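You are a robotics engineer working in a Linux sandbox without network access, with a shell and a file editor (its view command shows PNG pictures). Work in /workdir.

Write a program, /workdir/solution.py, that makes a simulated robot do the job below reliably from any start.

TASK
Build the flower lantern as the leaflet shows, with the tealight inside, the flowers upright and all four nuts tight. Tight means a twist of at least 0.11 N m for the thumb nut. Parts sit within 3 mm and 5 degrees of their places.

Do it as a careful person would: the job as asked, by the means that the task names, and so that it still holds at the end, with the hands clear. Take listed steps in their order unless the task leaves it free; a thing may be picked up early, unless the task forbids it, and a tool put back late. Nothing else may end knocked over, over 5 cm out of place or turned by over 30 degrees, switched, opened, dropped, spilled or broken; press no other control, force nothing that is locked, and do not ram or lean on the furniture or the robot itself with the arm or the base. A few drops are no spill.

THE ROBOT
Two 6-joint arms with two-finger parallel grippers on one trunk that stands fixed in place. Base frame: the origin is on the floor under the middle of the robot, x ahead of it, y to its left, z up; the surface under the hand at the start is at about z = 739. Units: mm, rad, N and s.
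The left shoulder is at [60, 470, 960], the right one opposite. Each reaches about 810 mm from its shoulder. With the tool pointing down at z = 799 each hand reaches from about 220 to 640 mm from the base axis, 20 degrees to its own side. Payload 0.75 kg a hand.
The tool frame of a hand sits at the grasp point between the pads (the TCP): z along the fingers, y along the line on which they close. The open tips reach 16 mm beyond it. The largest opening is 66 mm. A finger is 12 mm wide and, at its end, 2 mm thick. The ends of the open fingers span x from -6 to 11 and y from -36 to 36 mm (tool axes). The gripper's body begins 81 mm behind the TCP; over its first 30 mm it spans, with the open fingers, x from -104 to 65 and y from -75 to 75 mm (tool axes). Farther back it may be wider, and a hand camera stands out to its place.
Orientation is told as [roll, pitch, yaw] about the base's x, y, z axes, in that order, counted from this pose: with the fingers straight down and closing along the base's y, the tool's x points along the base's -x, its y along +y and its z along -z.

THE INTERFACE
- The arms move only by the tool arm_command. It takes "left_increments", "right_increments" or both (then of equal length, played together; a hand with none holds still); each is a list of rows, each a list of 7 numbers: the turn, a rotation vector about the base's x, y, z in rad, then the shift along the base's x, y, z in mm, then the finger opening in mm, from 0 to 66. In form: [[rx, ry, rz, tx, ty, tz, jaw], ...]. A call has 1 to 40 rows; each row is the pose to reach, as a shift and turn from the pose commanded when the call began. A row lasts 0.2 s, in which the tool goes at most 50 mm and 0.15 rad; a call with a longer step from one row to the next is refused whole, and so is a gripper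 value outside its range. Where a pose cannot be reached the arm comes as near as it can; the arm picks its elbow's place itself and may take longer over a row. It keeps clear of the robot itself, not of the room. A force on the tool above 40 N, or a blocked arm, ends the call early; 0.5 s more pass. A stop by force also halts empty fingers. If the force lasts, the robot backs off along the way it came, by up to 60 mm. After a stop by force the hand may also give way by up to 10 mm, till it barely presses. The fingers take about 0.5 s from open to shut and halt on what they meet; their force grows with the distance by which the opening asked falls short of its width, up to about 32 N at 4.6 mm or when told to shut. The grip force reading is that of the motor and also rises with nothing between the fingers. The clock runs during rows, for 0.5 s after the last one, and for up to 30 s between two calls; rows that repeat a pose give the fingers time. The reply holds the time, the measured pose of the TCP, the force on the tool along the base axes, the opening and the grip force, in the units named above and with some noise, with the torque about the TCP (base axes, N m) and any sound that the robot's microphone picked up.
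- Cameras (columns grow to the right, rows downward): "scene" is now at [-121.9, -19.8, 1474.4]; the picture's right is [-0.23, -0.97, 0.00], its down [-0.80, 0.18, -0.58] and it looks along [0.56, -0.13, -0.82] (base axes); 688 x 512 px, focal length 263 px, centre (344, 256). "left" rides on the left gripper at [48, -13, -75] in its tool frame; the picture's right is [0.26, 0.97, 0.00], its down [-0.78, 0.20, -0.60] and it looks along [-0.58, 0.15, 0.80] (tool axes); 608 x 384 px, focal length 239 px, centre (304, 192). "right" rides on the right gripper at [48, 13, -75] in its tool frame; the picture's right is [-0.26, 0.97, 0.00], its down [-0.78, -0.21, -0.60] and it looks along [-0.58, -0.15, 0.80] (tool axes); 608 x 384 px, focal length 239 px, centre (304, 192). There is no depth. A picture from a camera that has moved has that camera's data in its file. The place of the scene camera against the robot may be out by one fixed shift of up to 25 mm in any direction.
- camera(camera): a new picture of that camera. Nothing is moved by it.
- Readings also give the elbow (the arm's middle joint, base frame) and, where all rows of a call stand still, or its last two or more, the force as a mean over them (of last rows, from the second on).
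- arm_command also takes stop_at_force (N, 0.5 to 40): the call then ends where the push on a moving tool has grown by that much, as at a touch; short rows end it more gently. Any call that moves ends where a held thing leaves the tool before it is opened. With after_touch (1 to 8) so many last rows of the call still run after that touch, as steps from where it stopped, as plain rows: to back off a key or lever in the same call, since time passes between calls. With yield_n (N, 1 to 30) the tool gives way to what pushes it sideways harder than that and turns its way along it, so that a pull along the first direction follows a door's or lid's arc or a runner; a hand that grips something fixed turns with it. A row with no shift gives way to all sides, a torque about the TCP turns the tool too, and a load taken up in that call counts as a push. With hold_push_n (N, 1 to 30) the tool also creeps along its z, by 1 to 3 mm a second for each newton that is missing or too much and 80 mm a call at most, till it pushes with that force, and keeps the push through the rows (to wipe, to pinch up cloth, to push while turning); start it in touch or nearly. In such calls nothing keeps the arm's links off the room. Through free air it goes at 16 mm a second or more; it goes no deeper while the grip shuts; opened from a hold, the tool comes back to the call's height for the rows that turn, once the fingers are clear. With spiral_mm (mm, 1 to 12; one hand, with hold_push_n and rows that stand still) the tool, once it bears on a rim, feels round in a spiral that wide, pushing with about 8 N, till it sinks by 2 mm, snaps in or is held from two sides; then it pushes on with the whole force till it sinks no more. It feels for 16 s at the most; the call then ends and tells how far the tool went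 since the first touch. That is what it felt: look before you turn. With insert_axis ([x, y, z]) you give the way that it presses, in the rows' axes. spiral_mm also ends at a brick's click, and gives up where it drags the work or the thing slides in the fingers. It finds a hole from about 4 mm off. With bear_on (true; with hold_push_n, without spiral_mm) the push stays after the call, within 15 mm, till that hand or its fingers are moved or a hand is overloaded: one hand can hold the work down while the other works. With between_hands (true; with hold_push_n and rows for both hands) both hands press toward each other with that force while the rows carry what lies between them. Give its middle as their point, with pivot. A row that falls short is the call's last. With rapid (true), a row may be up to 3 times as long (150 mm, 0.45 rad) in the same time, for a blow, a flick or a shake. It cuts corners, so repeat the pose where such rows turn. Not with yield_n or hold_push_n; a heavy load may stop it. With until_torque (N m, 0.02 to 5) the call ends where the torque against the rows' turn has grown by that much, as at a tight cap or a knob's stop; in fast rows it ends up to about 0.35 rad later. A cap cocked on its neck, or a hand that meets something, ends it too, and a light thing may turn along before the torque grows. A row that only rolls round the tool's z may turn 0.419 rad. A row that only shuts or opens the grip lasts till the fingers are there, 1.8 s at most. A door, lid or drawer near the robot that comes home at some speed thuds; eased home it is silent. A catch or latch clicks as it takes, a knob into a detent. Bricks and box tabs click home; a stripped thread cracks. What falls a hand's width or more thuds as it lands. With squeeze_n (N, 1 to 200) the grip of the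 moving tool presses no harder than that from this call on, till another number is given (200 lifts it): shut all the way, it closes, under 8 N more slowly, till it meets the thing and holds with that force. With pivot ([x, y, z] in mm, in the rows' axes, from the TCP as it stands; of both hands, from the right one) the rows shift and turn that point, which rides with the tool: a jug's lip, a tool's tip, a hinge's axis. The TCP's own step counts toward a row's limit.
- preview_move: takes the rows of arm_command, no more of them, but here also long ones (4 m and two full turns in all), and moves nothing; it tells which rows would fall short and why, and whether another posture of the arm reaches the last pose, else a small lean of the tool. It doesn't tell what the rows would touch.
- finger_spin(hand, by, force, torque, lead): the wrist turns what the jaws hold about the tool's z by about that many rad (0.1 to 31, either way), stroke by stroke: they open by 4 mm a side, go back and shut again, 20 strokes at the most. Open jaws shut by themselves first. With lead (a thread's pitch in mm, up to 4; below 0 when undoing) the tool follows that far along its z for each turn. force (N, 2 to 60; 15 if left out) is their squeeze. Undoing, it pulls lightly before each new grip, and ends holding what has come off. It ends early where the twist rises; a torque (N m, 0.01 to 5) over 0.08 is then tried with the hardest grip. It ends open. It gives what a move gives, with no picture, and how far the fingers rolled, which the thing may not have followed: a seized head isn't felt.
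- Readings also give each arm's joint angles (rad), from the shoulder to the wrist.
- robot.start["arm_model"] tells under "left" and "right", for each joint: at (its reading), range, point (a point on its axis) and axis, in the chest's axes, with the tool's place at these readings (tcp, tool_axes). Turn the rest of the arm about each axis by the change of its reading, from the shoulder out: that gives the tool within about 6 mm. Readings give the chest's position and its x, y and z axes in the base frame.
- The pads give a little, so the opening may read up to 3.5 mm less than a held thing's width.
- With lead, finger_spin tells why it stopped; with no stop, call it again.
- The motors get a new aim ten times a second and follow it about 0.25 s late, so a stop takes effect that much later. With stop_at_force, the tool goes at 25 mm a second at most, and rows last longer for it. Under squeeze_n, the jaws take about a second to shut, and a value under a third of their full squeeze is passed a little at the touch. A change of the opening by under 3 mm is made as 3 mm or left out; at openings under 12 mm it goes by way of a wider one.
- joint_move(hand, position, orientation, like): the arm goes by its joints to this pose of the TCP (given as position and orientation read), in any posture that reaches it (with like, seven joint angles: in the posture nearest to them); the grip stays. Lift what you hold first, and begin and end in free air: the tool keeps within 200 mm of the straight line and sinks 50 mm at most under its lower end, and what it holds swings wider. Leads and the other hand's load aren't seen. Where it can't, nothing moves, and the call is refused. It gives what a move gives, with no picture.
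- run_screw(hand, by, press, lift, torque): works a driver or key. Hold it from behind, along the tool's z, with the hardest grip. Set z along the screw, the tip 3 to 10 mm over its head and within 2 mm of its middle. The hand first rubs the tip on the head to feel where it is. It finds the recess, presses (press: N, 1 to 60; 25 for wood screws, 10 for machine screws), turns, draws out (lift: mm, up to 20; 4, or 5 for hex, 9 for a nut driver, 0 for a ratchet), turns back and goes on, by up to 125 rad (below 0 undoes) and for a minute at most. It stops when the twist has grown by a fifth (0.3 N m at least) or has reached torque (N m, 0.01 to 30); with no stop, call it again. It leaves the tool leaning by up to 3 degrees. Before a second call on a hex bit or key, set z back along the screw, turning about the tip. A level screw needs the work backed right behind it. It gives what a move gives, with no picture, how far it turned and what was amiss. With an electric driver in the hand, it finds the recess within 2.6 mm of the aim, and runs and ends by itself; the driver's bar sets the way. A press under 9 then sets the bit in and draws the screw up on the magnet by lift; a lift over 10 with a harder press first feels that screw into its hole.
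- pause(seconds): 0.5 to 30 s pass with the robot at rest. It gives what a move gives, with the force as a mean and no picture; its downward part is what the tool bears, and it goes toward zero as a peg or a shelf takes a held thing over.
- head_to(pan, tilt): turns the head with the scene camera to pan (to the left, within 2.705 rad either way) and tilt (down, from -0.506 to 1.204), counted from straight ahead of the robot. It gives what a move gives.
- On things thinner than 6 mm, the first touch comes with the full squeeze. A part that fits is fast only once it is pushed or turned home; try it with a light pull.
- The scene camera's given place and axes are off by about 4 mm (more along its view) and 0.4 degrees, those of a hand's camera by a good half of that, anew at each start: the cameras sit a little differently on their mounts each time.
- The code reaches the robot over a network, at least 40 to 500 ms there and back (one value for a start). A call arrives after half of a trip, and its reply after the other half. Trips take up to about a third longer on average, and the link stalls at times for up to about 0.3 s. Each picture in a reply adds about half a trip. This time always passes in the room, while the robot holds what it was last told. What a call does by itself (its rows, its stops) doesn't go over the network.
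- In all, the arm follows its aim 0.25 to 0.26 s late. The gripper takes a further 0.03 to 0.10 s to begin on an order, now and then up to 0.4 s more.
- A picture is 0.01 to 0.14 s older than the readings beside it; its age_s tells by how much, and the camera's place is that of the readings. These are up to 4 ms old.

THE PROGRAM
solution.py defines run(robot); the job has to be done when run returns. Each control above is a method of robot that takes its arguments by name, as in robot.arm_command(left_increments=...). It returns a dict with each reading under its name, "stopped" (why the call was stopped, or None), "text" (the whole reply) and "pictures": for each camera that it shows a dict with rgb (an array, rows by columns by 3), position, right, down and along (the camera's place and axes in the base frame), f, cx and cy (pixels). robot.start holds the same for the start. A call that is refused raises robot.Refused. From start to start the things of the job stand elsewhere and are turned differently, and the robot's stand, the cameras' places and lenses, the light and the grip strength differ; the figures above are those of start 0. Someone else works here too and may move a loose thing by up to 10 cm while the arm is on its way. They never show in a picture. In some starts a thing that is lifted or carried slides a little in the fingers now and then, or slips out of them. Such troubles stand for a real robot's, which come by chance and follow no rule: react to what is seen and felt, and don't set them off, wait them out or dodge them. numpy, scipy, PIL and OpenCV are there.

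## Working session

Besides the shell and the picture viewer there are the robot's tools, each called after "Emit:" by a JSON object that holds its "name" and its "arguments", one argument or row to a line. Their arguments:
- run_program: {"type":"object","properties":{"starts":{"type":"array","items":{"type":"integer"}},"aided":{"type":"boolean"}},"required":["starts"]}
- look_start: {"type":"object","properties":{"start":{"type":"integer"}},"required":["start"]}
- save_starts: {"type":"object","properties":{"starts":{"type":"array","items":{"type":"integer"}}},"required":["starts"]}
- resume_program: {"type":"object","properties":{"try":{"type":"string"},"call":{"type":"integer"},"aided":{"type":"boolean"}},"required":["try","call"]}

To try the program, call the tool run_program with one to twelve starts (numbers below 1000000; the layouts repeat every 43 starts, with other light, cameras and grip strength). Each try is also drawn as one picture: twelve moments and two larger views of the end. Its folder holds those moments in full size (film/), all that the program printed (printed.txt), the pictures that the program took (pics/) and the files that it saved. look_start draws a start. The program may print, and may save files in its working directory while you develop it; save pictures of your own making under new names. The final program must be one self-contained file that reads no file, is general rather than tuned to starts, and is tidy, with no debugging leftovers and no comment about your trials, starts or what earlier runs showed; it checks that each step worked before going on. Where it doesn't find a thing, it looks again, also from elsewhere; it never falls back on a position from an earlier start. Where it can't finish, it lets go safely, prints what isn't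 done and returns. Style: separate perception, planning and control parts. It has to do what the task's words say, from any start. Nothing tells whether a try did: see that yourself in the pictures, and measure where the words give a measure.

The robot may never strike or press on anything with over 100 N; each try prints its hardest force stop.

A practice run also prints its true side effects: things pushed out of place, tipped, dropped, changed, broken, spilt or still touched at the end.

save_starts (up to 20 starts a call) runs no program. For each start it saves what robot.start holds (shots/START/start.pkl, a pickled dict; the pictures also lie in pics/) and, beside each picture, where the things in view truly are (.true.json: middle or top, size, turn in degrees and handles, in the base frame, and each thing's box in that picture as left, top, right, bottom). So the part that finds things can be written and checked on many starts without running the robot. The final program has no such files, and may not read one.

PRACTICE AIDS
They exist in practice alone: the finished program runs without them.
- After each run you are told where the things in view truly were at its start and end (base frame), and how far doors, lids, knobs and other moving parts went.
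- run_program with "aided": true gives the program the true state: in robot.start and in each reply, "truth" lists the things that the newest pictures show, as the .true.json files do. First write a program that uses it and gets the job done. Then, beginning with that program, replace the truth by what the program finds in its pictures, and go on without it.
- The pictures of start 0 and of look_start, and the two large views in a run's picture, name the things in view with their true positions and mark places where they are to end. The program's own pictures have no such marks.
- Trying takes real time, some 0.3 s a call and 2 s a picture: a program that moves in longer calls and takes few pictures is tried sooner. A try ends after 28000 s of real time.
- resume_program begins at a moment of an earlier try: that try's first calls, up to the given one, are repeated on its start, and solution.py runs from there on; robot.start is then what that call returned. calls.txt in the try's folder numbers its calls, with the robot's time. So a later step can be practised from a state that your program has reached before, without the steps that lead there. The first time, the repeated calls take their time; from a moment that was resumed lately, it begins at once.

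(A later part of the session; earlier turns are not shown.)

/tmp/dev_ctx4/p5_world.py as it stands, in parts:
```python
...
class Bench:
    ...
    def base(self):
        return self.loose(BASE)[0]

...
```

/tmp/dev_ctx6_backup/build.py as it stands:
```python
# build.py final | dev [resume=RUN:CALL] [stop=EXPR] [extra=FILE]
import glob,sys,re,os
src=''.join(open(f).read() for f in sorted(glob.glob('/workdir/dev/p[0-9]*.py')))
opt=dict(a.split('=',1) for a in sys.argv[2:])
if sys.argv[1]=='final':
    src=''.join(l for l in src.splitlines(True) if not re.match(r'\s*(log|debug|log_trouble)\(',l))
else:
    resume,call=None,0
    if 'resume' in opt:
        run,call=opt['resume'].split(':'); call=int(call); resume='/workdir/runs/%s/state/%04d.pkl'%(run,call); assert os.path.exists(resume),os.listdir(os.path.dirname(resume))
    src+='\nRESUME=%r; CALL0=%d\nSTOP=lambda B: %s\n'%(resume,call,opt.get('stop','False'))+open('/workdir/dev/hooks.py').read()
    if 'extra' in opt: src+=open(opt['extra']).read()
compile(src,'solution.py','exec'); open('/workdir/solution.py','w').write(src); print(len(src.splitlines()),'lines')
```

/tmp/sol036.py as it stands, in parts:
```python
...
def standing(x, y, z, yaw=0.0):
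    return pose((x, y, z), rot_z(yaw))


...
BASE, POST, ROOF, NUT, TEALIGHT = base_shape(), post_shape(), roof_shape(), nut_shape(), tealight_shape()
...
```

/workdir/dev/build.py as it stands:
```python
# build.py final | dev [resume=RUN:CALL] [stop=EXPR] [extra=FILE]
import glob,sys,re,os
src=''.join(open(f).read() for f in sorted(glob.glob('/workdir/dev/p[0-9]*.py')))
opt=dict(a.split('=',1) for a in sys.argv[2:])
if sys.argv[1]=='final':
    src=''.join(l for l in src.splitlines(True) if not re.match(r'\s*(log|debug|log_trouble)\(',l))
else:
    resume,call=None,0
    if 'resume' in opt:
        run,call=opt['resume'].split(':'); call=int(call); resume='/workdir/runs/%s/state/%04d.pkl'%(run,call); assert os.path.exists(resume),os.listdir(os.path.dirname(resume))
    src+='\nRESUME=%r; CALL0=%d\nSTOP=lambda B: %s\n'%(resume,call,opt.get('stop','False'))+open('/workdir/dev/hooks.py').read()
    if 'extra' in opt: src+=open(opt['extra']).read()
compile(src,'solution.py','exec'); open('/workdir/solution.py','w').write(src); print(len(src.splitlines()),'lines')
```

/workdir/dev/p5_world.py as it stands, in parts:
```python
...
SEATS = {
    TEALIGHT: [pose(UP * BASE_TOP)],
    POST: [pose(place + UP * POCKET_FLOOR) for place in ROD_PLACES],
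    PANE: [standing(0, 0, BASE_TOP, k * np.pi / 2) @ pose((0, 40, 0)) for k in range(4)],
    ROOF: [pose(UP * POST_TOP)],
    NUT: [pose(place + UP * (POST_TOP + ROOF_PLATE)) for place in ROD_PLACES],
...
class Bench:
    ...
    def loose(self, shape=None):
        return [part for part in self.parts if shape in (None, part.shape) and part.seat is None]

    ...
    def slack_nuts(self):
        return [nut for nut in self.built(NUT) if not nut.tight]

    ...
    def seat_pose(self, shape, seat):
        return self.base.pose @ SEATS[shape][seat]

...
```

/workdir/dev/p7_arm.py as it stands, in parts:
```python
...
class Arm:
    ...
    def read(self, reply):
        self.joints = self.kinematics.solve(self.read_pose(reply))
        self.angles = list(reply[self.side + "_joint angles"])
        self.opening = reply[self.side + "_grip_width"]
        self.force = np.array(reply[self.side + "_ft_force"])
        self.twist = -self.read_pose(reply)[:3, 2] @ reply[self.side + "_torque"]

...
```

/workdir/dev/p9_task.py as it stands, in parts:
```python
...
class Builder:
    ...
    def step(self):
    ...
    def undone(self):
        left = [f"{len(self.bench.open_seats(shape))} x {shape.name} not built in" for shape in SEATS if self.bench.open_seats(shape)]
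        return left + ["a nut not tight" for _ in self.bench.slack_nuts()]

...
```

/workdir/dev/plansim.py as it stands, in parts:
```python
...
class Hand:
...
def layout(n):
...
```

```bash
cd /workdir; export OMP_NUM_THREADS=1 OPENBLAS_NUM_THREADS=1; cat dev/p6_plan.py
```

```text
# ======================================================================================
# Planning: hands, grips, places and ways
# ======================================================================================

HAND_BLOCKS = (box((-25, 25), (-75, 75), (-100, -73)),     # the fingers' rail
               box((40, 65), (-33, 33), (-115, -72)),      # the camera
               box((-110, 65), (-28, 28), (-140, -93)),    # the brackets
               box((-35, 35), (-35, 35), (-240, -100)))    # the wrist
LEAST_JOINTS = np.array([-2.0, -1.6, 0.1, -2.6, 0.2, -2.9])
MOST_JOINTS = np.array([2.0, 1.215, 2.9, 2.6, 2.1, 2.9])
WRIST_REACH = 592.0
DECK_FRONT, DECK_TOP = 194.0, 836.0  # the platform on which the arms stand, with a margin
STAND_OFF = 45.0  # from where a thing is looked at before it is gripped
LIFT = 25.0
RELEASE = 10.0    # by how much the fingers open to let go
BASE_GYRATION = 50.0   # the radius at which the board's friction on the base acts
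TIPPING_HEIGHT = 100.0  # pulled above it, the lantern tips unless the pads face the way that it goes


@functools.lru_cache
def hand_model(opening):
    """The planes of the hand's convex pieces, and points along their edges."""
    fingers = [finger_corners(opening, sign) for sign in (-1, 1)]
    halfway = [np.unique((corners[:, None] + corners).reshape(-1, 3) / 2, axis=0) for corners in HAND_BLOCKS]
    return [convex(corners) for corners in (*fingers, *HAND_BLOCKS)], np.vstack(fingers + halfway)


class Grip:
    """A way to hold a shape: the tool's pose in the shape's frame, and the width between the pads."""

    def __init__(self, point, in_tool, width, tilt, yaw=0.0, gap=9.0):
        self.tool = pose(point, tool_axes(0, -tilt, yaw)) @ pose(-np.array(in_tool, float))
        self.held = inverse(self.tool)
        self.point, self.width, self.tilt = point, width, tilt
        self.opening = min(FULL_OPENING, width + 2 * gap)


def tilts(least, most):
    return np.radians([t for t in (*range(-90, -10, 10), *range(-10, 30, 5), *range(30, 91, 10)) if least <= t <= most])


GRIPS = {
    POST: [Grip(UP * (POST_HEIGHT - 15), (2, 0, 4 if abs(t) < 0.65 else 11), POST_WIDTH, t) for t in tilts(-60, 60)],
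    PANE: [Grip(UP * (PANE_HEIGHT - 12), (2, 0, 2 if abs(t) < 0.3 else 7), PANE_THICKNESS, t) for t in tilts(-30, 30)],
    ROOF: [Grip(UP * 22, (1, 0, 6), 2 * KNOB_RADIUS, t, yaw) for t in tilts(0, 30) for yaw in np.arange(4) * np.pi / 8],
    NUT: [Grip(UP * NUT_HEIGHT / 2, (0.5, 0, 12.5), 2 * NUT_RADIUS, t, gap=7) for t in (*tilts(-80, 60), *wrap(tilts(-80, 60) + np.pi))],
    TEALIGHT: [Grip(UP * 15, (1.5, 0, 11), 2 * TEALIGHT_RADIUS, t) for t in tilts(-90, 90)],
}
MOST_TILT = {TEALIGHT: 0.1, POST: 0.6, PANE: 0.6, ROOF: 0.6, NUT: 0.0}
BUILDING_GRIPS = {shape: [grip for grip in grips if abs(grip.tilt) <= MOST_TILT[shape]] for shape, grips in GRIPS.items()}


def as_released(shape, held):
    """The pose, over its place on the board, in which a held part is let go: a round one that is held at
    a steep angle is left to tip onto its foot or, where the hand can't lean that far, laid on its side or head."""
    tilt = np.arctan2(-held[2, 0], -held[2, 2])
    if shape.turns or abs(tilt) < 0.6:
        return np.eye(4)
    least = abs(tilt) - 0.78
    turn = max(least, min(abs(tilt) - 0.45, 0.6)) if least < 0.86 else max(least + 0.08, np.pi / 2) if least < 1.85 else np.pi
    return grounded(shape, shape.middle, rot_y(-np.sign(tilt) * turn), 0)


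def grounded(shape, middle, axes, ground):
    """The pose of a shape that touches the ground with these axes, under the point middle."""
    return pose([*(middle - axes @ shape.middle)[:2], resting(shape, axes, ground)], axes)


def at_rest(part, ground):
    """The pose to which a part tips when it is let go."""
    axis = part.pose[:3, 2]
    nearest = np.sign(axis[2]) * UP if abs(axis[2]) > 0.5 else unit(axis * [1, 1, 0])
    return grounded(part.shape, part.middle, turn_between(axis, nearest) @ part.pose[:3, :3], ground)


def trailing(T, grip, step):
    """The pose of the base at T once it has been dragged by step; held by a round rod, it swings into line."""
    for _ in range(8):
        swing = np.cross(T[:3, :3] @ grip.point, step / 8)[2] / BASE_GYRATION ** 2 if grip.width == ROD_WIDTH else 0.0
        T = standing(*(T[:3, 3] + step / 8), yaw_of(T) + swing)
    return T


def meets_deck(T, opening):
    points = apply(T, hand_model(round(opening))[1])
    return ((points[:, 0] < DECK_FRONT) & (points[:, 2] < DECK_TOP)).any()


def backed(T, distance):
    return T @ pose((0, 0, -distance))


def wrists(tools):
    return tools[..., :3, 3] - Kinematics.HAND * tools[..., :3, 2]


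def stretch_cost(distance, limit=WRIST_REACH):
    return np.where(distance < limit, (np.maximum(distance - 545, 0) / 25) ** 2, np.inf)


def lean_cost(tools):
    lean = np.arccos(np.clip(-tools[..., 2, 2], -1, 1))
    return np.where(lean < 1.1, (lean / 0.4) ** 2, np.inf)


class Planner:
    """Chooses hands, grips, places and ways; a cost of infinity stands for impossible."""

    def __init__(self, bench, kinematics):
        self.bench, self.kinematics = bench, kinematics

    def shoulder(self, side):
        return apply(self.kinematics[side].stand, self.kinematics[side].shoulder)

    def stretch(self, side, points):
        return np.linalg.norm(points - self.shoulder(side), axis=-1)

    def obstacles(self, *without):
        return np.vstack([part.skin for part in self.bench.others(*without)])

    def clearance(self, T, opening, obstacles):
        """How far the hand at T stays from the obstacles' points, the ground and the leaflet."""
        solids, corners = hand_model(round(opening))
        corners = apply(T, corners)
        on_board = apply(inverse(self.bench.board), corners)
        behind = BOARD_SIZE[0] / 2 + 45 + 0.5 * on_board[:, 2].clip(0) - on_board[:, 0]
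        least = min(behind.min(), 3 * self.bench.height_over_ground(corners).min())
        points = obstacles[(obstacles > corners.min(0) - [20, 20, 0.5]).all(1) & (obstacles < corners.max(0) + 20).all(1)]
        if len(points):
            points = apply(inverse(T), points)
            least = min(least, *(outside_by(planes, points).min() for planes in solids))
        return least

    def posture_cost(self, side, T, opening):
        """The hand has to be clear of the deck both where it is and where the robot reads it to be."""
        q = self.kinematics[side].reading_for(T)
        if q is None or (q < LEAST_JOINTS).any() or (q > MOST_JOINTS).any():
            return np.inf
        if meets_deck(raised(T, 4), opening) or meets_deck(self.kinematics[side].forward(q), opening):
            return np.inf
        return 0.15 * q[5] ** 2 + 0.3 * q[3] ** 2 + (max(q[1] - 1.12, 0) / 0.02) ** 2 + (max(0.35 - q[4], 0) / 0.05) ** 2

    def rough_costs(self, side, tools, shifts, back):
        """The cost of reaching the tool poses, also shifted by each of the shifts and backed by back."""
        points = [wrists(tools), wrists(backed(tools, back)), *(wrists(tools) + shift for shift in shifts)]
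        return stretch_cost(self.stretch(side, np.array(points)).max(0)) + lean_cost(tools)

    def best_tool(self, side, tools, shifts, opening, obstacles, back=0.0):
        """The cost of the cheapest of the tool poses, and that pose."""
        costs, best = self.rough_costs(side, tools, shifts, back), (np.inf, None)
        for k in np.argsort(costs):
            if costs[k] >= best[0]:
                break
            way = (tools[k], backed(tools[k], back), shifted(tools[k], shifts[-1]))
            cost = costs[k] + max(self.posture_cost(side, T, opening) for T in way)
            if cost < best[0]:
                room = min(self.clearance(backed(tools[k], d), opening, obstacles) for d in {0, back / 2, back})
                cost += (6 / room) ** 2 if room > 1.5 else np.inf
                if cost < best[0]:
                    best = cost, tools[k]
        return best

    def taking(self, side, part, grip, obstacles):
        """The cost of taking a part with a grip, and the tool's pose for it."""
        sunk = min(0, self.bench.height_over_ground(part.skin).min())  # the two cameras don't quite agree on heights
        tools = raised(part.pose, -sunk) @ symmetries(part.shape) @ grip.tool
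        cost, tool = self.best_tool(side, tools, [LIFT * UP], grip.opening, obstacles, STAND_OFF)
        return cost, None if tool is None else raised(tool, sunk)

    def putting(self, side, shape, places, held, width, obstacles, lift=LIFT):
        """The cost of putting a shape, at held in the tool's frame, on the best of the places."""
        released = as_released(shape, held)
        tools = np.vstack([place @ symmetries(shape, True) @ released @ inverse(held) for place in places])
        if tilt_of(released) > 1:  # laid crosswise, so that the wrist can roll to either of its ends
            tools = tools[abs(tools[:, :2, 1] @ unit((places[0][:3, 3] - self.shoulder(side))[:2])) > 0.55]
        return self.best_tool(side, tools, [lift * UP], width + RELEASE, obstacles)

    def building(self, side, shape, seat, held, width, obstacles):
        """The cost of filling a seat, and the tool's pose there."""
        return self.putting(side, shape, [self.bench.seat_pose(shape, seat)], held, width, obstacles, ENTRY[shape] + 12)

    def building_options(self, shape):
        """For each open seat, the hardest first, the (cost, side, grip) with which it can be filled."""
        obstacles, options = self.obstacles(), {}
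        for seat in self.bench.open_seats(shape):
            ways = [(self.building(side, shape, seat, grip.held, grip.width, obstacles)[0], side, grip)
                    for side in SIDES for grip in BUILDING_GRIPS[shape]]
            options[seat] = sorted((way for way in ways if way[0] < np.inf), key=lambda way: way[0])
        return dict(sorted(options.items(), key=lambda item: -item[1][0][0] if item[1] else 0))

    def direct(self, parts, ways):
        """The cheapest (part, side, grip) that takes one of the parts in one of the ways, or None."""
        best = np.inf, None
        for part in parts:
            obstacles = self.obstacles(part)
            for cost, side, grip in ways:
                if cost < best[0]:
                    cost += self.taking(side, part, grip, obstacles)[0]
                    if cost < best[0]:
                        best = cost, (part, side, grip)
        return best[1]

    def spots(self, shape, points, avoided=()):
        """Places for a shape that are clear of the points, and the cost of their crowding, which is high among
        the avoided points. The roof lies square to the board; round things may also stand just beside it."""
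        bench = self.bench
        places = box(np.arange(-135, 136, 15), np.arange(-300, 301, 15), (0,))
        if not shape.turns:
            beside = BOARD_SIZE[1] / 2 + shape.radius + 30
            places = np.vstack([places, box(np.arange(-120, 61, 15), (-beside, beside), (-BOARD_SIZE[2],))])
        size, norm = (ROOF_SIDE / 2, np.inf) if shape is ROOF else (shape.radius, 2)
        room, tall_room, later_room = (KDTree(apply(inverse(bench.board), p)[:, :2]).query(places[:, :2], p=norm)[0] - size
                                       for p in (points, points[points[:, 2] > bench.level + 60], np.reshape(avoided, (-1, 3))))
        off_board, places = places[:, 2] < 0, apply(bench.board, places)
        borne = off_board | (bench.beyond_edge(places) < -min(size + 4.5, 30))
        free = borne & (room > np.clip(room[borne].max() - 4, 4, 12))
        costs = (20 / room.clip(1)) ** 2 + (70 / (tall_room + size).clip(1)) ** 2 + 10 * (later_room < 12) + 2 * off_board
        return places[free], costs[free]

    def reach_costs(self, side, places, shape, held, limit):
        """Roughly the cost of having a part at the places, with the hand leaning the best way."""
        tool = as_released(shape, held) @ inverse(held)
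        wrist, away = wrists(tool), places - self.shoulder(side)
        distance = np.hypot(np.hypot(away[:, 0], away[:, 1]) - np.hypot(*wrist[:2]), away[:, 2] + wrist[2] + LIFT)
        return stretch_cost(distance, limit) + lean_cost(tool)

    def setting_down(self, part, holds, users, reserved=np.zeros((0, 3)), avoided=()):
        """The cheapest (cost, index of the hold, place) to set a part down from one of the holds
        (cost, side, held, width), if possible where one of the users (side, grip) can take it."""
        shape, obstacles, best = part.shape, self.obstacles(part), (np.inf, None, None)
        places, crowding = self.spots(shape, np.vstack([obstacles, reserved]), avoided)
        later = np.min([self.reach_costs(side, places, shape, grip.held, np.inf) for side, grip in users], 0)
        costs = np.array([cost + self.reach_costs(side, places, shape, held, WRIST_REACH) for cost, side, held, _ in holds])
        yaws = yaw_of(self.bench.board) + np.arange(4 if shape is POST else 1) * np.pi / 8
        for k in np.argsort(costs.min(0) + crowding + later)[:80]:
            if costs[:, k].min() + crowding[k] + later[k] >= best[0] - 2:
                break
            for index, yaw in itertools.product(np.argsort(costs[:, k])[:4], yaws):
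                cost, side, held, width = holds[index]
                there = Part(shape, standing(*places[k], yaw))
                cost += crowding[k] + self.putting(side, shape, [there.pose], held, width, obstacles)[0]
                if cost < best[0]:
                    cost += min(later[k] + 15, *(self.taking(user, there, grip, obstacles)[0] for user, grip in users))
                    best = min(best, (cost, index, there.pose), key=lambda plan: plan[0])
        return best

    def takes(self, part, *without):
        """The (cost, side, grip) with which a part can be taken, were some others not there."""
        obstacles = self.obstacles(part, *without)
        takes = ((self.taking(side, part, grip, obstacles)[0], side, grip) for side in SIDES for grip in GRIPS[part.shape])
        return (take for take in takes if take[0] < np.inf)

    def shifting(self, part, users, reserved, avoided):
        """The cheapest (cost, part, side, grip, place) to take a part and set it down, see setting_down."""
        takes = list(self.takes(part))
        holds = [(cost + 40 * int(tilt_of(as_released(part.shape, grip.held))), side, grip.held, grip.width) for cost, side, grip in takes]
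        cost, index, place = self.setting_down(part, holds, users, reserved, avoided) if takes else (np.inf, None, None)
        return (cost, part, *takes[index][1:], place) if cost < np.inf else (np.inf, part, None, None, None)

    def hindering(self, part):
        """The fewest loose neighbours that keep the hands from a part."""
        near = [other for other in self.bench.loose() if other.shape not in (BASE, PANE) and other is not part
                and np.linalg.norm(other.middle - part.middle) < 160]
        groups = (group for count in range(3) for group in itertools.combinations(near, count))
        return next((group for group in groups if any(self.takes(part, *group))), ())

    def handles(self):
        """The grips by which the lantern can be dragged, in lists of one width."""
        bench, leans = self.bench, np.radians(np.arange(-40, 41, 10))
        if bench.built(ROOF):
            return [[Grip(UP * (POST_TOP + 22), (1, 0, 6), 2 * KNOB_RADIUS, t, k * np.pi / 8) for t in tilts(0, 30) for k in range(16)]]
        handles = []
        for seat, place in enumerate(ROD_PLACES):
            kinds = [(65, 4, ROD_WIDTH, 16) if seat in bench.open_seats(POST) else (85, 4, POST_WIDTH, 4)]
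            for height, depth, width, turns in kinds + [(ROD_TOP - 5, 12, ROD_WIDTH, 16)] * bool(bench.built(PANE)):
                handles.append([Grip(place + UP * height, (2, 0, depth), width, t, 2 * np.pi * k / turns)
                                for t in leans for k in range(turns)])
        return handles

    def dragging(self, route):
        """The (side, grip, route) to drag the lantern along the route, or along as much of it as can be."""
        base, lantern = self.bench.base.pose, self.bench.lantern()
        own, passed = self.obstacles(*self.bench.others(*lantern)), self.obstacles(*lantern)[::5]
        own, passed = (points[points[:, 2] > self.bench.level + 35] for points in (own, passed))
        while len(route) > 1:
            options = []
            for grips in self.handles():
                poses = list(itertools.accumulate(np.diff(route, axis=0), lambda T, step: trailing(T, grips[0], step), initial=base))
                shifts = np.array([apply(T, grips[0].point) for T in poses]) - apply(base, grips[0].point)
                swing = np.ptp(np.unwrap([yaw_of(T) for T in poses]))
                leading = unit(base[:2, :3] @ grips[0].point) @ unit(route[-1, :2])
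                on_the_way = [np.vstack([passed, apply(T @ inverse(base), own[::5])]) - shift for T, shift in zip(poses, shifts)]
                obstacles = np.vstack([own, *on_the_way])
                tools = base @ np.array([grip.tool for grip in grips])
                steady = (abs(tools[:, :3, 1] @ unit(np.diff(route, axis=0)).T) > 0.8).all(1) | (grips[0].point[2] < TIPPING_HEIGHT)
                for side in SIDES if swing < 1.9 and steady.any() else ():
                    cost, tool = self.best_tool(side, tools[steady], shifts + LIFT * UP, grips[0].opening, obstacles, STAND_OFF)
                    if tool is not None:
                        options.append((cost - leading + 2 * swing ** 2, side, grips[abs(tools - tool).sum((1, 2)).argmin()]))
            if options:
                return (*min(options, key=lambda option: option[0])[1:], route)
            route = route[:len(route) * 3 // 4]
        raise Trouble("the lantern can't be dragged")

    def aloft(self, side, T, load):
        """T raised till the hand and load, points in its frame, are over all on the bench."""
        lowest = apply(T, np.vstack([hand_model(round(FULL_OPENING))[1], load]))[:, 2].min()
        return self.drawn_in(side, raised(T, max(0, self.bench.ceiling() - lowest)))

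    def drawn_in(self, side, T):
        """T shifted toward the shoulder as far as the arm's reach needs."""
        inward = unit((self.shoulder(side) - wrists(T)) * [1, 1, 0])
        while self.stretch(side, wrists(T)) > WRIST_REACH + 4:
            T = shifted(T, 2 * inward)
        return T

    def way(self, side, start, goal, load):
        """Tool poses that lead from start to goal: up, across and down, unless it is near."""
        step = difference(goal, start)
        if np.hypot(*step[:2]) < 12 and np.linalg.norm(step[3:]) < 0.12:
            return between(start, goal)
        kinematics = self.kinematics[side]
        up, over = (self.aloft(side, T, load) for T in (start, goal))
        a, b = (kinematics.reading_for(T) for T in (up, over))
        across = [self.aloft(side, kinematics.true_tool(q), load) for q in np.linspace(a, b, 2 + int(abs(b - a).max() / 0.15))]
        return between(start, up) + across[1:] + between(over, goal)


# ======================================================================================
# Planning: where the lantern stands
# ======================================================================================

class Sites:
    """The arms reach over the lantern only on some of the board. This plans, on a grid of shifts
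    from its present place, where it stands for each of the leaflet's steps that are left."""

    GRID = 20.0
    SHIFT_COST = 3.0        # of moving the lantern or another part
    OUT_OF_REACH = 70.0     # the cost of a seat that has to be filled with the lantern elsewhere
    PASSING, STANDING = 16.0, 45.0  # the room that it needs from loose parts

    def __init__(self, planner, stay=True):
        self.planner, self.bench = planner, planner.bench
        self.base = self.bench.base.pose
        shifts = box(np.arange(-300, 301, self.GRID), np.arange(-600, 601, self.GRID), (0,))
        self.shifts = shifts[np.argsort(np.linalg.norm(shifts, axis=1))]
        room = np.minimum(-self.bench.beyond_edge(self.base[:3, 3] + self.shifts) - 62,
                          np.min([self.gaps(part.skin[::9], True) for part in self.bench.racks + self.bench.loose(PANE)], 0) - 20)
        allowed = room >= min(0, room[0] - 2)
        self.shifts, self.cramped = self.shifts[allowed], -0.2 * room[allowed].clip(max=0)
        self.cramped += 100 * (not stay) * (np.linalg.norm(self.shifts, axis=1) < 50)
        self.margin = 7.0 * self.shifts.any(1)  # a move doesn't end exactly where it should
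        self.gap_to = {part: self.gaps(part.skin[::5], part.shape is POST) for part in self.bench.loose() if part.shape not in (BASE, PANE)}
        self.clearing = {part: self.SHIFT_COST * (50 if not any(planner.takes(part)) else 2 if part.shape.turns else 1)
                         for part in self.gap_to}
        self.costs = {shape: self.step_costs(shape) for shape in steps_from(self.bench.due())}
        self.routes = self.plan()
        self.next_route = self.routes[self.bench.due()]

    def gaps(self, points, swinging=False):
        """How far the nearest of the points lies outside the base's outline, at each shift."""
        tree, shifts = KDTree(apply(inverse(self.base), points)[:, :2]), (self.shifts @ self.base[:3, :3])[:, :2]
        gaps = tree.query(shifts, p=np.inf)[0] - BASE_SIDE / 2
        return np.minimum(gaps, tree.query(shifts)[0] - BASE.radius + 10) if swinging else gaps

    def filling_costs(self, side, shape, seat, grip, lantern):
        """The cost of filling a seat, at each shift."""
        tools = self.bench.seat_pose(shape, seat) @ symmetries(shape, True) @ grip.tool
        distance = self.planner.stretch(side, wrists(tools) + UP * (ENTRY[shape] + 12) + self.shifts[:, None])
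        costs = np.where(distance + self.margin[:, None] < WRIST_REACH, (np.maximum(distance - 565, 0) / 18) ** 2, np.inf)
        costs += 0.1 * lean_cost(tools)
        clear = [np.isfinite(costs[:, k]).any() and self.planner.clearance(T, grip.width + RELEASE, lantern) > 3
                 for k, T in enumerate(tools)]
        return costs[:, clear].min(1, initial=np.inf)

    def fetching_costs(self, side, part, grip):
        """The cost of taking a part from beside the lantern, at each shift."""
        tools = part.pose @ symmetries(part.shape, tilt_of(part.pose) < 1) @ grip.tool
        costs = np.full(len(self.shifts), np.inf)
        for T, cost in zip(tools, self.planner.rough_costs(side, tools, [LIFT * UP], STAND_OFF)):
            if cost < np.inf:
                points = apply(T, hand_model(round(grip.opening))[1])
                gaps = self.gaps(points[points[:, 2] < self.bench.level + ROD_TOP + 4])
                costs = np.minimum(costs, np.where(gaps > self.margin - 7, 0.1 * cost, np.inf))
        return costs

    def relay_costs(self, side, part):
        """The cost of shifting a part to where a hand can take it to build it in, at each shift."""
        planner, shape = self.planner, part.shape
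        staying = [other for other in self.gap_to if other.shape in steps_from(shape)[1:]] + self.bench.racks
        places, costs = planner.spots(shape, np.vstack([other.skin[::5] for other in staying] or [np.zeros((0, 3))]))
        takes = [planner.reach_costs(taker, places, shape, grip.held, WRIST_REACH - 8) for taker in SIDES for grip in GRIPS[shape][::2]
                 if planner.rough_costs(taker, part.pose @ symmetries(shape) @ grip.tool, [LIFT * UP], STAND_OFF).min() < np.inf]
        costs = costs + np.min(takes or [np.full(len(places), np.inf)], 0)
        costs += np.min([planner.reach_costs(side, places, shape, grip.held, WRIST_REACH - 8) for grip in BUILDING_GRIPS[shape]], 0)
        away = (places - self.base[:3, 3] - self.shifts[:, None]) @ self.base[:3, :2]
        clear = abs(away).max(2) - BASE_SIDE / 2 > max(65, shape.radius + 15) + self.margin[:, None]
        return self.SHIFT_COST + np.where(clear, 0.3 * costs, np.inf).min(1, initial=40)

    def step_costs(self, shape):
        """The cost of building in what is left of a shape, at each shift."""
        bench = self.bench
        earlier = [other for other in SEATS if other not in steps_from(shape)]
        lantern = np.vstack([bench.base.skin, *(apply(self.base @ seat, other.skin) for other in earlier for seat in SEATS[other])])
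        seats, parts = bench.unfinished(shape), bench.loose(shape)
        table = np.full((len(seats), len(seats), len(self.shifts)), np.inf)
        for side in SIDES:
            relays = [np.inf if shape is PANE else self.relay_costs(side, part) for part in parts]
            for grip in BUILDING_GRIPS[shape]:
                filling = np.array([self.filling_costs(side, shape, seat, grip, lantern) for seat in seats])
                fetching = np.zeros_like(filling)
                for row, part, relay in zip(fetching, parts, relays):
                    row += np.minimum(relay, self.fetching_costs(side, part, grip))
                table = np.minimum(table, fetching[:, None] + filling)
        orders = itertools.permutations(range(len(seats)))
        return np.min([table[range(len(seats)), order].clip(max=self.OUT_OF_REACH).sum(0) for order in orders], 0)

    def hems_in(self, part):
        """At each shift, whether a part has to be cleared away before the lantern is moved there."""
        return self.gap_to[part] < (self.PASSING if part.shape is ROOF else self.STANDING)

    def move_costs(self, shape):
        """The cost of moving the lantern from each shift to each before a step, and the shift passed last on the way."""
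        lengths = np.linalg.norm(self.shifts[:, None] - self.shifts, axis=2)
        late = PANE not in steps_from(shape) or self.bench.built(PANE)
        steps, arriving = lengths / 300, np.full(len(lengths), self.SHIFT_COST * (4 if late else 1))
        for part, gap in self.gap_to.items():
            if part.shape in steps_from(shape):
                hit = gap < min(self.PASSING, gap[0] - 1)
                steps += self.clearing[part] * np.outer(~hit, hit)
                arriving += self.clearing[part] * (self.hems_in(part) & ~hit)
        costs, before = dijkstra(np.where(lengths < 1.5 * self.GRID, steps, 0), return_predecessors=True)
        return (costs + arriving) * (lengths > 0), before

    def plan(self):
        """For each shape that is left, the indices of the shifts along which the lantern moves before it is built in."""
        value, choices = 0, []
        for shape in reversed(steps_from(self.bench.due())):
            costs, before = self.move_costs(shape)
            costs += value + self.costs[shape] + self.cramped
            value = costs.min(1)
            choices.insert(0, (shape, costs.argmin(1), before))
        here, routes = 0, {}
        for shape, goals, before in choices:
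            route = [goals[here]]
            while route[0] != here:
                route.insert(0, before[here, route[0]])
            here, routes[shape] = route[-1], route
        log("sites %.1f" % value[0], [tuple((self.base[:2, 3] + self.shifts[r[-1]][:2]).round().astype(int).tolist()) for r in routes.values()])
        return routes

    def hopeless(self):
        shape = self.bench.due()
        return self.costs[shape].min() >= self.OUT_OF_REACH * len(self.bench.unfinished(shape))

    def blockers(self):
        """The loose parts that are in the way of the next move."""
        route = self.next_route
        return [part for part, gap in self.gap_to.items()
                if gap[route[1:]].min() < min(self.PASSING, gap[0] - 1) or self.hems_in(part)[route[-1]]]

    def users(self, shape):
        """The (side, grip) that are likely to build in a shape."""
        place = self.base[:3, 3] + self.shifts[self.routes[shape][-1]]
        distances = {side: self.planner.stretch(side, place) for side in SIDES}
        return [(side, grip) for side in SIDES if distances[side] < min(distances.values()) + 40 for grip in BUILDING_GRIPS[shape][::2]]

    def swept(self, route, shape):
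        """Points that mark the room which the lantern needs from a shape, along a route and at its end."""
        outline = box(*[np.linspace(-BASE_SIDE / 2, BASE_SIDE / 2, 13)] * 2, (0,))
        return np.vstack([*(apply(self.base, 1.15 * outline) + self.shifts[k] for k in route),
                          apply(self.base, (1.65 if len(route) > 1 and shape is not ROOF else 1) * outline) + self.shifts[route[-1]],
                          apply(self.base, outline) + self.shifts[route[-1]] + UP * ROD_TOP])

    def shifting(self, part, users=None, keep_clear=()):
        """Planner.shifting to a place that the lantern doesn't need, nor the hands to get at some other parts."""
        routes = [route for shape, route in self.routes.items() if part.shape in steps_from(shape)]
        reserved, avoided = ([self.swept(route, part.shape) for route in chosen] for chosen in (routes[:1], routes))
        reserved += [other.middle + radius * ring_directions(24) for other in keep_clear for radius in range(20, 141, 20)]
        return self.planner.shifting(part, users or self.users(part.shape), np.vstack(reserved), np.vstack(avoided))
```

```bash
cd /workdir; export OMP_NUM_THREADS=1 OPENBLAS_NUM_THREADS=1; cat dev/p5z_find.py; grep -n "def bore_brightness" -A14 dev/p4_fit.py
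```

```text
# ======================================================================================
# Perception: finding the board and the parts
# ======================================================================================

FINGER_TINT = np.array([1.05, 1.0, 0.96], np.float32)


def white_balance(views):
    """The gains that make the pale, nearly grey things in one camera's views neutral.
    The hand's own dark fingers give the first guess, so that the board's pale wood doesn't pass for grey."""
    fingers = np.vstack([cv2.blur(view.rgb.astype(np.float32), (5, 5))[::4, ::4][view.free[::4, ::4] == 0] for view in views])
    pixels = np.vstack([view.rgb[::4, ::4][view.free[::4, ::4] > 0] for view in views]).astype(np.float32)
    pixels = pixels[(pixels.min(1) > 90) & (pixels.max(1) < 250)]
    gains = FINGER_TINT / np.median(fingers, 0)
    for allowed in (0.12, 0.08, 0.08):
        tints = np.diff(np.log(pixels * gains), axis=1)
        pale = np.median(pixels[np.linalg.norm(tints, axis=1) < allowed], 0)
        gains = 188 / pale
    return gains


class Votes:
    """How far the views agree that each point of a grid has each colour."""

    def __init__(self, views, low, high, step):
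        self.step = step
        self.points = np.mgrid[tuple(slice(a, b, step) for a, b in zip(low, high))].transpose(3, 1, 2, 0).astype(np.float32)
        self.shares = np.zeros((len(COLOURS), *self.points.shape[:3]), np.float32)
        weights = np.full(self.points.shape[:3], 0.3, np.float32)
        for view in views:
            colours = view.colours
            for level, points in enumerate(self.points):
                pixels, depth = view.project(points)
                weight = sample(view.free, pixels, cv2.INTER_NEAREST) * (depth > 60) * np.clip(300 / depth.clip(1), 0, 1.5) ** 2
                weights[level] += weight
                for shares, colour in zip(self.shares, colours[:-1]):
                    shares[level] += weight * sample(colour, pixels) / 255
        self.shares /= weights

    def match(self, shape, axes, foot):
        """For each place of the grid's plan, how well the shape fits there with these axes and
        with its origin at the height foot."""
        middle = axes @ shape.middle
        half = int(shape.bound / self.step) + 3
        plan = np.mgrid[-half:half + 1, -half:half + 1, 0:1][..., 0].transpose(1, 2, 0) * self.step
        inner, outer = np.zeros((2, *self.points.shape[1:3]))
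        counts = np.full(2, 1e-6)
        for shares, height in zip(self.shares[COLOURS.index(shape.colour)], self.points[:, 0, 0, 2]):
            if abs(height - foot - middle[2]) < shape.bound + 10:
                local = (plan + middle * [1, 1, 0] + UP * (height - foot)) @ axes
                outside = np.min([outside_by(planes, local) for planes in shape.solids], 0)
                for k, (total, mask) in enumerate(((inner, outside < 0.4), (outer, (outside > 5) & (outside < 11) & (height > foot)))):
                    if mask.any():
                        total += cv2.filter2D(shares, -1, mask.astype(np.float32), borderType=cv2.BORDER_CONSTANT)
                        counts[k] += mask.sum()
        return inner / counts[0] - 0.8 * outer / counts[1]

    def forget(self, part):
        """Takes out the votes that a known part accounts for."""
        near = np.linalg.norm(self.points - part.middle, axis=-1) < part.shape.bound + 14
        local = apply(inverse(part.pose), self.points[near])
        if part.shape is BASE:  # with all the space under the roof
            local[:, 2] -= local[:, 2].clip(max=POST_TOP - BASE_TOP)
        margin = 12 if part.shape is NUT else 8 if part.shape is BASE else 5
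        near[near] = np.min([outside_by(planes, local) for planes in part.shape.solids], 0) < margin
        self.shares[:, near] = 0

    def candidates(self, shape, attitudes, count):
        """The best (score, pose) of the shape over the (axes, foot) given, no two at one place."""
        scores = np.array([self.match(shape, axes, foot) for axes, foot in attitudes])
        best, found = scores.max(0), []
        for _ in range(count):
            i, j = np.unravel_index(best.argmax(), best.shape)
            axes, foot = attitudes[scores[:, i, j].argmax()]
            place = self.points[0, i, j]
            found.append((best[i, j], pose([*(place - axes @ shape.middle)[:2], foot], axes)))
            best[np.linalg.norm(self.points[0] - place, axis=-1) < max(15, 0.7 * shape.radius)] = -1
        return found


def find_board(views):
    """The pose of the middle of the board's top."""
    votes = Votes(views, (100, -600, TABLE + 5), (800, 600, TABLE + 6), 5.0)
    guess = votes.candidates(BOARD, [(rot_z(yaw), TABLE) for yaw in np.arange(-0.3, 0.31, 0.03)], 1)[0][1]
    fit = fit_shape(BOARD, guess, spread_of([6, 6, 3], [0.01, 0.01, 0.02]), views)
    if fit.support < 0.3:
        raise Trouble("the board was not found")
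    return fit.pose @ pose(UP * BOARD_SIZE[2])


FLAME = Shape("flame", "flame", 2.0, 0).drum(3.5, 12).finish()
FLAME_FOOT = TEALIGHT_HEIGHT + 3


def resting(shape, axes, ground):
    """The height of the origin of a shape that lies on the ground with these axes."""
    return ground - (shape.skin @ axes[2]).min()


def flat_guesses(shape, votes, bench, count, fallen):
    """Likely poses of a part with flat sides, in lists of one: standing or, a post, fallen."""
    step = 10 / shape.bound
    turns = [rot_z(yaw) for yaw in np.arange(0, 2 * np.pi / shape.turns, 0.4 if shape is POST else step)]
    attitudes = [(axes, bench.level) for axes in turns]
    if fallen and shape is not PANE:
        turns += [rot_z(yaw) @ rot_x(np.pi / 2) for yaw in np.arange(0, np.pi, step) if shape is POST]
        attitudes = [(axes, resting(shape, axes, ground)) for axes in turns for ground in (bench.level, bench.level - BOARD_SIZE[2])]
    return [(score, [T]) for score, T in votes.candidates(shape, attitudes, count)]


def round_guesses(shape, votes, bench, count):
    """Lists of likely poses of a nut or the tealight: upright, tipped over the board's edge, or on its side."""
    mark, anchor = (NUT, NUT.middle) if shape is NUT else (FLAME, FLAME.middle + UP * FLAME_FOOT)
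    feet = [*(bench.level + anchor[2] - mark.middle[2] - np.arange(0, 13 if shape is NUT else 25, 3)),
            *(roof.pose[2, 3] + ROOF_PLATE + 4 for roof in bench.built(ROOF))]
    guesses = []
    for score, T in votes.candidates(mark, [(np.eye(3), foot) for foot in feet], count):
        point = apply(T, mark.middle)
        turns = [np.eye(3)]
        if bench.beyond_edge(point) > -shape.radius:
            turns += [rot(lean * np.cross(UP, bench.outward(point))) for lean in (0.3, 0.55, 0.8)]
        turns += [rot(np.pi / 2 * out) for out in ring_directions(12)[:6 if shape is NUT else 12]]
        guesses.append((score, [pose(point - axes @ anchor, axes) for axes in turns]))
    return guesses


def nearest_views(views, point, count):
    """The views that show a point from nearest."""
    showing = [view for view in views if view.shows(point)]
    return sorted(showing, key=lambda view: np.linalg.norm(view.eye - point))[:count]


def fit_loose(shape, poses, views, bench):
    """The best fit of a loose part, from some poses at one place."""
    near, best = nearest_views(views, apply(poses[0], shape.middle), 6), Fit(poses[0])
    for T in poses:
        lean = 0.03 if shape is PANE else 0.004 if shape.turns and tilt_of(T) < 0.1 else 0.1
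        spread = spread_of([2.5, 2.5, 0.7 if shape.turns else 2], [lean, lean, 0.2 if shape is POST else 0.08])
        fit = fit_shape(shape, T, carried(spread, T[:3, 3] - apply(T, shape.middle)), near, bench.others())
        if shape is PANE and fit.support > 0.45:
            fit = max(fit, fit_racked(fit.pose, 2.0, near, bench.others()), key=lambda fit: fit.support)
        if fit.seen > 150 and fit.support > best.support + 0.02:
            best = fit
        if best.support > (0.75 if shape is NUT else 0.6) and tilt_of(best.pose) < 0.15 and bench.beyond_edge(best.pose[:3, 3]) < -3:
            break
    return best


def accept(shape, fit, bench, least):
    """Adds a fitted part to the bench if it is well supported, rests on something and is a new one."""
    part = Part(shape, fit.pose)
    log("  ", shape.name, "0.00", txt(fit.pose @ pose(shape.middle)), "%.2f %d" % (fit.support, fit.seen))
    if (fit.support > least and bench.missing(shape) and bench.bears(part)
            and all(np.linalg.norm(part.middle - other.middle) > 16 for other in bench.parts)):
        bench.parts.append(part)


def find_parts(shape, views, votes, bench, fallen):
    """Adds to the bench the missing parts of a shape that the views show."""
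    count, doubtful = bench.missing(shape) + 4, []
    for score, poses in flat_guesses(shape, votes, bench, count, fallen) if shape.turns else round_guesses(shape, votes, bench, count):
        if bench.missing(shape) and score > 0.1:
            doubtful.append(fit_loose(shape, poses, views, bench))
            accept(shape, doubtful[-1], bench, 0.72)
    for fit in sorted(doubtful, key=lambda fit: -fit.support) if bench.missing(shape) else ():
        on_leaflet = shape.turns and bench.beyond_edge(fit.pose[:3, 3]) > 25  # where its drawings pass for parts
        accept(shape, fit, bench, 0.65 if on_leaflet else {ROOF: 0.38, NUT: 0.45}.get(shape, 0.48))


def swung(T, pivot, most):
    """T, and T turned ever farther about an upright axis through the pivot."""
    angles = sorted(0.12 * np.arange(-int(most / 0.12), int(most / 0.12) + 1), key=abs)
    return [standing(*pivot, angle) @ pose(-np.array(pivot)) @ T for angle in angles]


def fit_lantern(guesses, spread, views, bench, *ignored):
    """The best fit of the base with what is built on it; the first good one ends the search."""
    best, others, riders = Fit(None), bench.others(*bench.lantern(), *ignored), bench.riders()
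    for T in guesses:
        near = views if len(views) < 3 else nearest_views(views, apply(T, BASE.middle), 5)
        fit = fit_shape(BASE, levelled(T), spread, near, others, riders=riders)
        log("   lantern", txt(fit.pose), mm(difference(fit.pose, bench.base.pose)), "%.2f %d" % (fit.support, fit.seen))
        if best.pose is None or fit.support > best.support + 0.02:
            best = fit
        if best.support > (0.58 if bench.built(ROOF) else 0.68):
            break
    return best


def find_lantern(views, votes, bench):
    """Finds the base, with what is built on it, where it was or else anywhere."""
    last = bench.base.pose
    mark, height = (ROOF, POST_TOP) if bench.built(ROOF) else (BASE, 0)
    attitudes = [(rot_z(yaw), bench.level + height) for yaw in np.arange(0, np.pi / 2, 0.1)]
    guesses = [raised(T, -height) @ turn for _, T in votes.candidates(mark, attitudes, 2)
               for turn in sorted(symmetries(BASE), key=lambda turn: abs(wrap(yaw_of(T @ turn) - yaw_of(last))))]
    symmetric = all(len(bench.built(shape)) in (0, len(SEATS[shape])) for shape in SEATS)
    best = fit_lantern([last, *guesses[::4 if symmetric else 1]], spread_of([4, 4, 0.7], [0.003, 0.003, 0.08]), views, bench)
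    if best.support < 0.42:
        raise Trouble("the lantern's base was not found")
    bench.move_base(best.pose)


def look_at_seat(shape, seat, views, bench, others, least, slack):
    """The part that the views show at or just over a seat, or None. Its seat is set if it seems less than slack over it."""
    best, lean = Fit(None), 0.04 if shape is TEALIGHT else 0.01
    near = views if len(views) < 3 else nearest_views(views, bench.seat_pose(shape, seat)[:3, 3], 6)
    for height in (0, 5):
        guess = raised(bench.seat_pose(shape, seat), height)
        fit = fit_shape(shape, guess, spread_of([0.7, 0.7, 2], [lean, lean, 0.1 if shape is POST else 0.01]), near, others)
        if fit.support > best.support + 0.05:
            best = fit
    if best.support < least:
        return None
    part, off = Part(shape, best.pose), difference(best.pose, bench.seat_pose(shape, seat))
    log("   at seat", shape.name, seat, mm(off), "%.2f %d" % (best.support, best.seen))
    if shape is NUT and off[2] < ENTRY[NUT] or off[2] < slack and tilt_of(best.pose) < 0.03 * slack:
        part.seat, part.pose = seat, raised(bench.seat_pose(shape, seat), off[2] * (shape is NUT))
    return part


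def nut_from_seat(nut, seat, view, bench):
    """How far beside its seat, and how far over it, a held nut is. The lantern is fitted in the same view,
    because the nut may have drawn it along or tipped it."""
    base = bench.base.pose
    spread = carried(spread_of(2.0, [0.02, 0.02, 0.06]), base[:3, 3] - bench.seat_pose(NUT, seat)[:3, 3])
    fit = fit_shape(BASE, base, spread, [view], [nut], riders=bench.riders())
    off = apply(inverse(fit.pose @ SEATS[NUT][seat]), nut.pose[:3, 3])
    log("   from seat", off, "%.2f" % fit.support)
    return np.hypot(*off[:2]), off[2]


def take_stock(views, bench, in_hands, first):
    """Finds anew where the lantern and all the loose parts are: where they were, in the lantern, or elsewhere."""
    middle = bench.board[:3, 3]
    votes = Votes(views, middle - [200, 420, 9], middle + [240, 420, 150 if bench.built(ROOF) else 90], 4.0)
    known = [part for part in bench.loose() if part not in (bench.base, *in_hands)]
    bench.parts = [part for part in bench.lantern() if part.shape is not NUT or part.tight] + in_hands
    find_lantern(views, votes, bench)
    nuts = bench.built(NUT)
    if any(look_at_seat(NUT, nut.seat, views, bench, bench.others(nut), 0.3, 0) is None for nut in nuts):
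        bench.parts = [part for part in bench.parts if part not in nuts]  # the lantern has swung round
    for part in known:
        accept(part.shape, fit_loose(part.shape, [part.pose], views, bench), bench, 0.66)
    shape = bench.due()
    for seat in bench.open_seats(shape) if shape and not first else ():
        if bench.missing(shape):
            bench.parts += filter(None, [look_at_seat(shape, seat, views, bench, bench.others(), 0.4 if shape is NUT else 0.6, 2.8)])
    for shape in (ROOF, POST, PANE, NUT, TEALIGHT):
        if bench.missing(shape):
            for part in bench.parts:
                votes.forget(part)
            find_parts(shape, views, votes, bench, fallen=not first)
    for pane in bench.loose(PANE) if first else ():
        if all(np.linalg.norm(pane.middle - rack.middle) > 50 for rack in bench.racks):
            bench.racks.append(Part(RACK, standing(*pane.pose[:2, 3], bench.level, yaw_of(pane.pose))))
198:def bore_brightness(view, T):
199-    """How bright the darkest spot in the bore of a nut at T is."""
200-    spots = box(*[np.linspace(-1.2, 1.2, 5)] * 2, (NUT_HEIGHT,))[:, None] + 0.6 * ring_directions(8)
201-    return sample(view.rgb[..., 0].astype(np.float32), view.project(apply(T, spots))[0]).mean(1).min() + 2
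202-
203-
204-def signs_of_reversal(view, T):
205-    """Above 0 if the view shows a nut to be the other way up than at T, below 0 if it is that way up,
206-    and 0 if neither face is seen well. Only the underside, which takes the thread, is countersunk."""
207-    facing = unit(apply(inverse(T), view.eye) - NUT.middle)[2]
208-    if abs(facing) < 0.5:
209-        return 0.0
210-    centres, image = box(*[np.linspace(-0.6, 0.6, 7)] * 2, (NUT_HEIGHT * (facing > 0),)), view.rgb.astype(np.float32)
211-
212-    def rim(radius):
```

```bash
cd /workdir; export OMP_NUM_THREADS=1 OPENBLAS_NUM_THREADS=1; timeout 500 python3 dev/smoke.py 3 2>&1 | tail -20
```

```text
3 [] calls 472 sim 886 28s
```

```bash
cd /workdir; export OMP_NUM_THREADS=1 OPENBLAS_NUM_THREADS=1; cat > /tmp/rt.py <<'E'
import sys; sys.argv=['x']+sys.argv[1:]; __name__='m'
exec(open('/workdir/dev/plansim.py').read())
Hand.return_to=lambda s,n: ACT.append(s.side[0]+':return')
def sd(s,n): n.tight=True
Hand.screw_down=sd
for (x,y,yaw) in [(390,19,-30),(430,0,10),(460,-60,40),(480,100,0)]:
  for slack in range(4):
    B=layout(21); b=B.bench; ACT=[]; B.started=True
    b.base.pose=standing(x,y,750.4,np.radians(yaw))
    for sh in SEATS:
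        for k,p in enumerate(b.loose(sh)):
            p.seat=k; p.pose=b.seat_pose(sh,k); p.tight=not(sh is NUT and k==slack)
    t=time.time(); err=''
    try:
        for k in range(12):
            if not B.undone(): break
            B.step()
    except Trouble as e: err=str(e)
    print((x,y,yaw),slack,b.slack_nuts(),ACT,err,'%.0fs'%(time.time()-t),flush=True)
E
timeout 550 python3 /tmp/rt.py 2>&1 | tail -30
```

```text
(390, 19, -30) 0 [] ['r:DRAG(350,38,0)', 'l:return']  0s
(390, 19, -30) 1 [] ['l:return']  0s
(390, 19, -30) 2 [] ['l:return']  0s
(390, 19, -30) 3 [] ['r:return']  0s
(430, 0, 10) 0 [] ['r:DRAG(392,21,0)', 'l:return']  0s
(430, 0, 10) 1 [] ['l:return']  0s
(430, 0, 10) 2 [] ['r:return']  0s
(430, 0, 10) 3 [] ['l:DRAG(385,-40,0)', 'r:return']  0s
(460, -60, 40) 0 [] ['r:DRAG(400,2,0)', 'l:return']  0s
(460, -60, 40) 1 [] ['r:return']  0s
(460, -60, 40) 2 [] ['r:return']  0s
(460, -60, 40) 3 [] ['r:DRAG(341,-59,0)', 'r:return']  0s
(480, 100, 0) 0 [] ['l:return']  0s
(480, 100, 0) 1 [] ['l:return']  0s
(480, 100, 0) 2 [] ['l:return']  0s
(480, 100, 0) 3 [] ['l:DRAG(417,139,0)', 'l:return']  0s
```

```bash
cd /workdir; export OMP_NUM_THREADS=1 OPENBLAS_NUM_THREADS=1; python3 dev/build.py final; python3 dev/lint.py; mkdir -p keep044; cp dev/p[0-9]*.py solution.py keep044/; wc -l solution.py; grep -n "log(\|debug(" solution.py | head
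```

```text
2573 lines
unused local match total
unused local step_costs row
2573 solution.py
463:        return np.log(r / g), np.log(g / b), (r + g + b) / 3
944:        tints = np.diff(np.log(pixels * gains), axis=1)
```

Emit:
{"name": "run_program", "arguments": {
  "starts": [324,325]
}}

```text
start 324: the program ran to its end; ended at 1723 s after 1156 calls; force stops 1, the hardest at 40 N; side effects: none; picture: runs/045_start324/film.png
truly, at the start (base frame, mm): lantern base middle [425.0, -20.0, 810.0], turned -90.0 degrees; battery tealight middle [540.0, -110.0, 765.0], turned -177.0 degrees; lantern roof middle [305.0, 281.0, 771.0], turned 19.0 degrees; grooved post middle [475.0, 255.0, 796.0], turned -90.0 degrees; flower pane middle [445.0, -140.0, 793.0], turned 0.0 degrees; grooved post middle [475.0, 183.0, 796.0], turned -90.0 degrees; flower pane middle [445.0, -196.0, 793.0], turned 0.0 degrees; grooved post middle [400.0, 255.0, 796.0], turned -90.0 degrees; flower pane middle [445.0, -252.0, 793.0], turned 0.0 degrees; grooved post middle [400.0, 183.0, 796.0], turned -90.0 degrees; flower pane middle [445.0, -308.0, 793.0], turned 0.0 degrees; thumb nut middle [217.0, -113.0, 750.0], turned 86.0 degrees; thumb nut middle [380.0, -118.0, 756.0], turned 48.0 degrees; thumb nut middle [538.0, -252.0, 751.0], turned -89.0 degrees; thumb nut middle [538.0, -297.0, 751.0], turned -84.0 degrees; lantern making board middle [375.0, -20.0, 752.0], turned -90.0 degrees
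truly, at the end (base frame, mm): lantern base middle [339.0, 0.0, 810.0], turned -78.0 degrees; lantern roof middle [339.0, 1.0, 877.0], turned 11.0 degrees; grooved post middle [308.0, -47.0, 810.0], turned -168.0 degrees; flower pane middle [300.0, -8.0, 812.0], turned 101.0 degrees; grooved post middle [292.0, 31.0, 810.0], turned -168.0 degrees; thumb nut middle [370.0, 47.0, 868.0], turned 111.0 degrees; thumb nut middle [386.0, -31.0, 868.0], turned -44.0 degrees; thumb nut middle [308.0, -47.0, 868.0], turned 44.0 degrees; thumb nut middle [291.0, 31.0, 868.0], turned 11.0 degrees; large blue mat middle [305.0, -510.0, 740.0], turned 174.0 degrees; bag of wadding middle [374.0, -749.0, 775.0]; large blue mat middle [580.0, -413.0, 740.0], turned 177.0 degrees
Trouble: the grip missed the nut.
Trouble: the grip missed the nut.
Trouble: the right arm was stopped: stopped in row 5 (right hand): the force on the tool passed its limit at 40 N (the readings are from after the stop); the commanded pose is now the measured one.
The lantern is built.

start 325: the program ran to its end; ended at 1243 s after 904 calls; force stops 0; side effects: none; picture: runs/045_start325/film.png
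truly, at the start (base frame, mm): lantern base middle [460.0, -2.0, 810.0], turned -14.0 degrees; battery tealight middle [587.0, 189.0, 766.0], turned 38.0 degrees; lantern roof middle [342.0, 288.0, 771.0], turned -73.0 degrees; grooved post middle [525.0, 305.0, 796.0], turned -90.0 degrees; flower pane middle [495.0, -90.0, 793.0], turned 0.0 degrees; grooved post middle [525.0, 233.0, 796.0], turned -90.0 degrees; flower pane middle [495.0, -146.0, 793.0], turned 0.0 degrees; grooved post middle [450.0, 305.0, 796.0], turned -90.0 degrees; flower pane middle [495.0, -202.0, 793.0], turned 0.0 degrees; grooved post middle [450.0, 233.0, 796.0], turned -90.0 degrees; flower pane middle [495.0, -258.0, 793.0], turned 0.0 degrees; thumb nut middle [329.0, 22.0, 756.0], turned -105.0 degrees; thumb nut middle [573.0, -37.0, 757.0], turned -54.0 degrees; thumb nut middle [425.0, -247.0, 756.0], turned -17.0 degrees; thumb nut middle [605.0, -272.0, 747.0], turned 111.0 degrees; lantern making board middle [425.0, 30.0, 752.0], turned -90.0 degrees
truly, at the end (base frame, mm): lantern base middle [338.0, -73.0, 809.0], turned -44.0 degrees; lantern roof middle [338.0, -72.0, 877.0], turned -44.0 degrees; grooved post middle [394.0, -72.0, 810.0], turned -134.0 degrees; flower pane middle [309.0, -46.0, 812.0], turned 46.0 degrees; grooved post middle [337.0, -17.0, 810.0], turned -134.0 degrees; flower pane middle [367.0, -101.0, 812.0], turned 46.0 degrees; grooved post middle [281.0, -74.0, 809.0], turned -134.0 degrees; flower pane middle [311.0, -102.0, 812.0], turned -44.0 degrees; grooved post middle [339.0, -130.0, 810.0], turned -134.0 degrees; thumb nut middle [336.0, -17.0, 868.0], turned 65.0 degrees; thumb nut middle [281.0, -75.0, 867.0], turned -45.0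 degrees; thumb nut middle [394.0, -72.0, 868.0], turned 127.0 degrees; thumb nut middle [339.0, -130.0, 868.0], turned -158.0 degrees; large blue mat middle [355.0, -460.0, 740.0], turned 174.0 degrees; bag of wadding middle [424.0, -699.0, 775.0]; grey parts tray middle [110.0, -620.0, 645.0], turned 180.0 degrees
The lantern is built.
```

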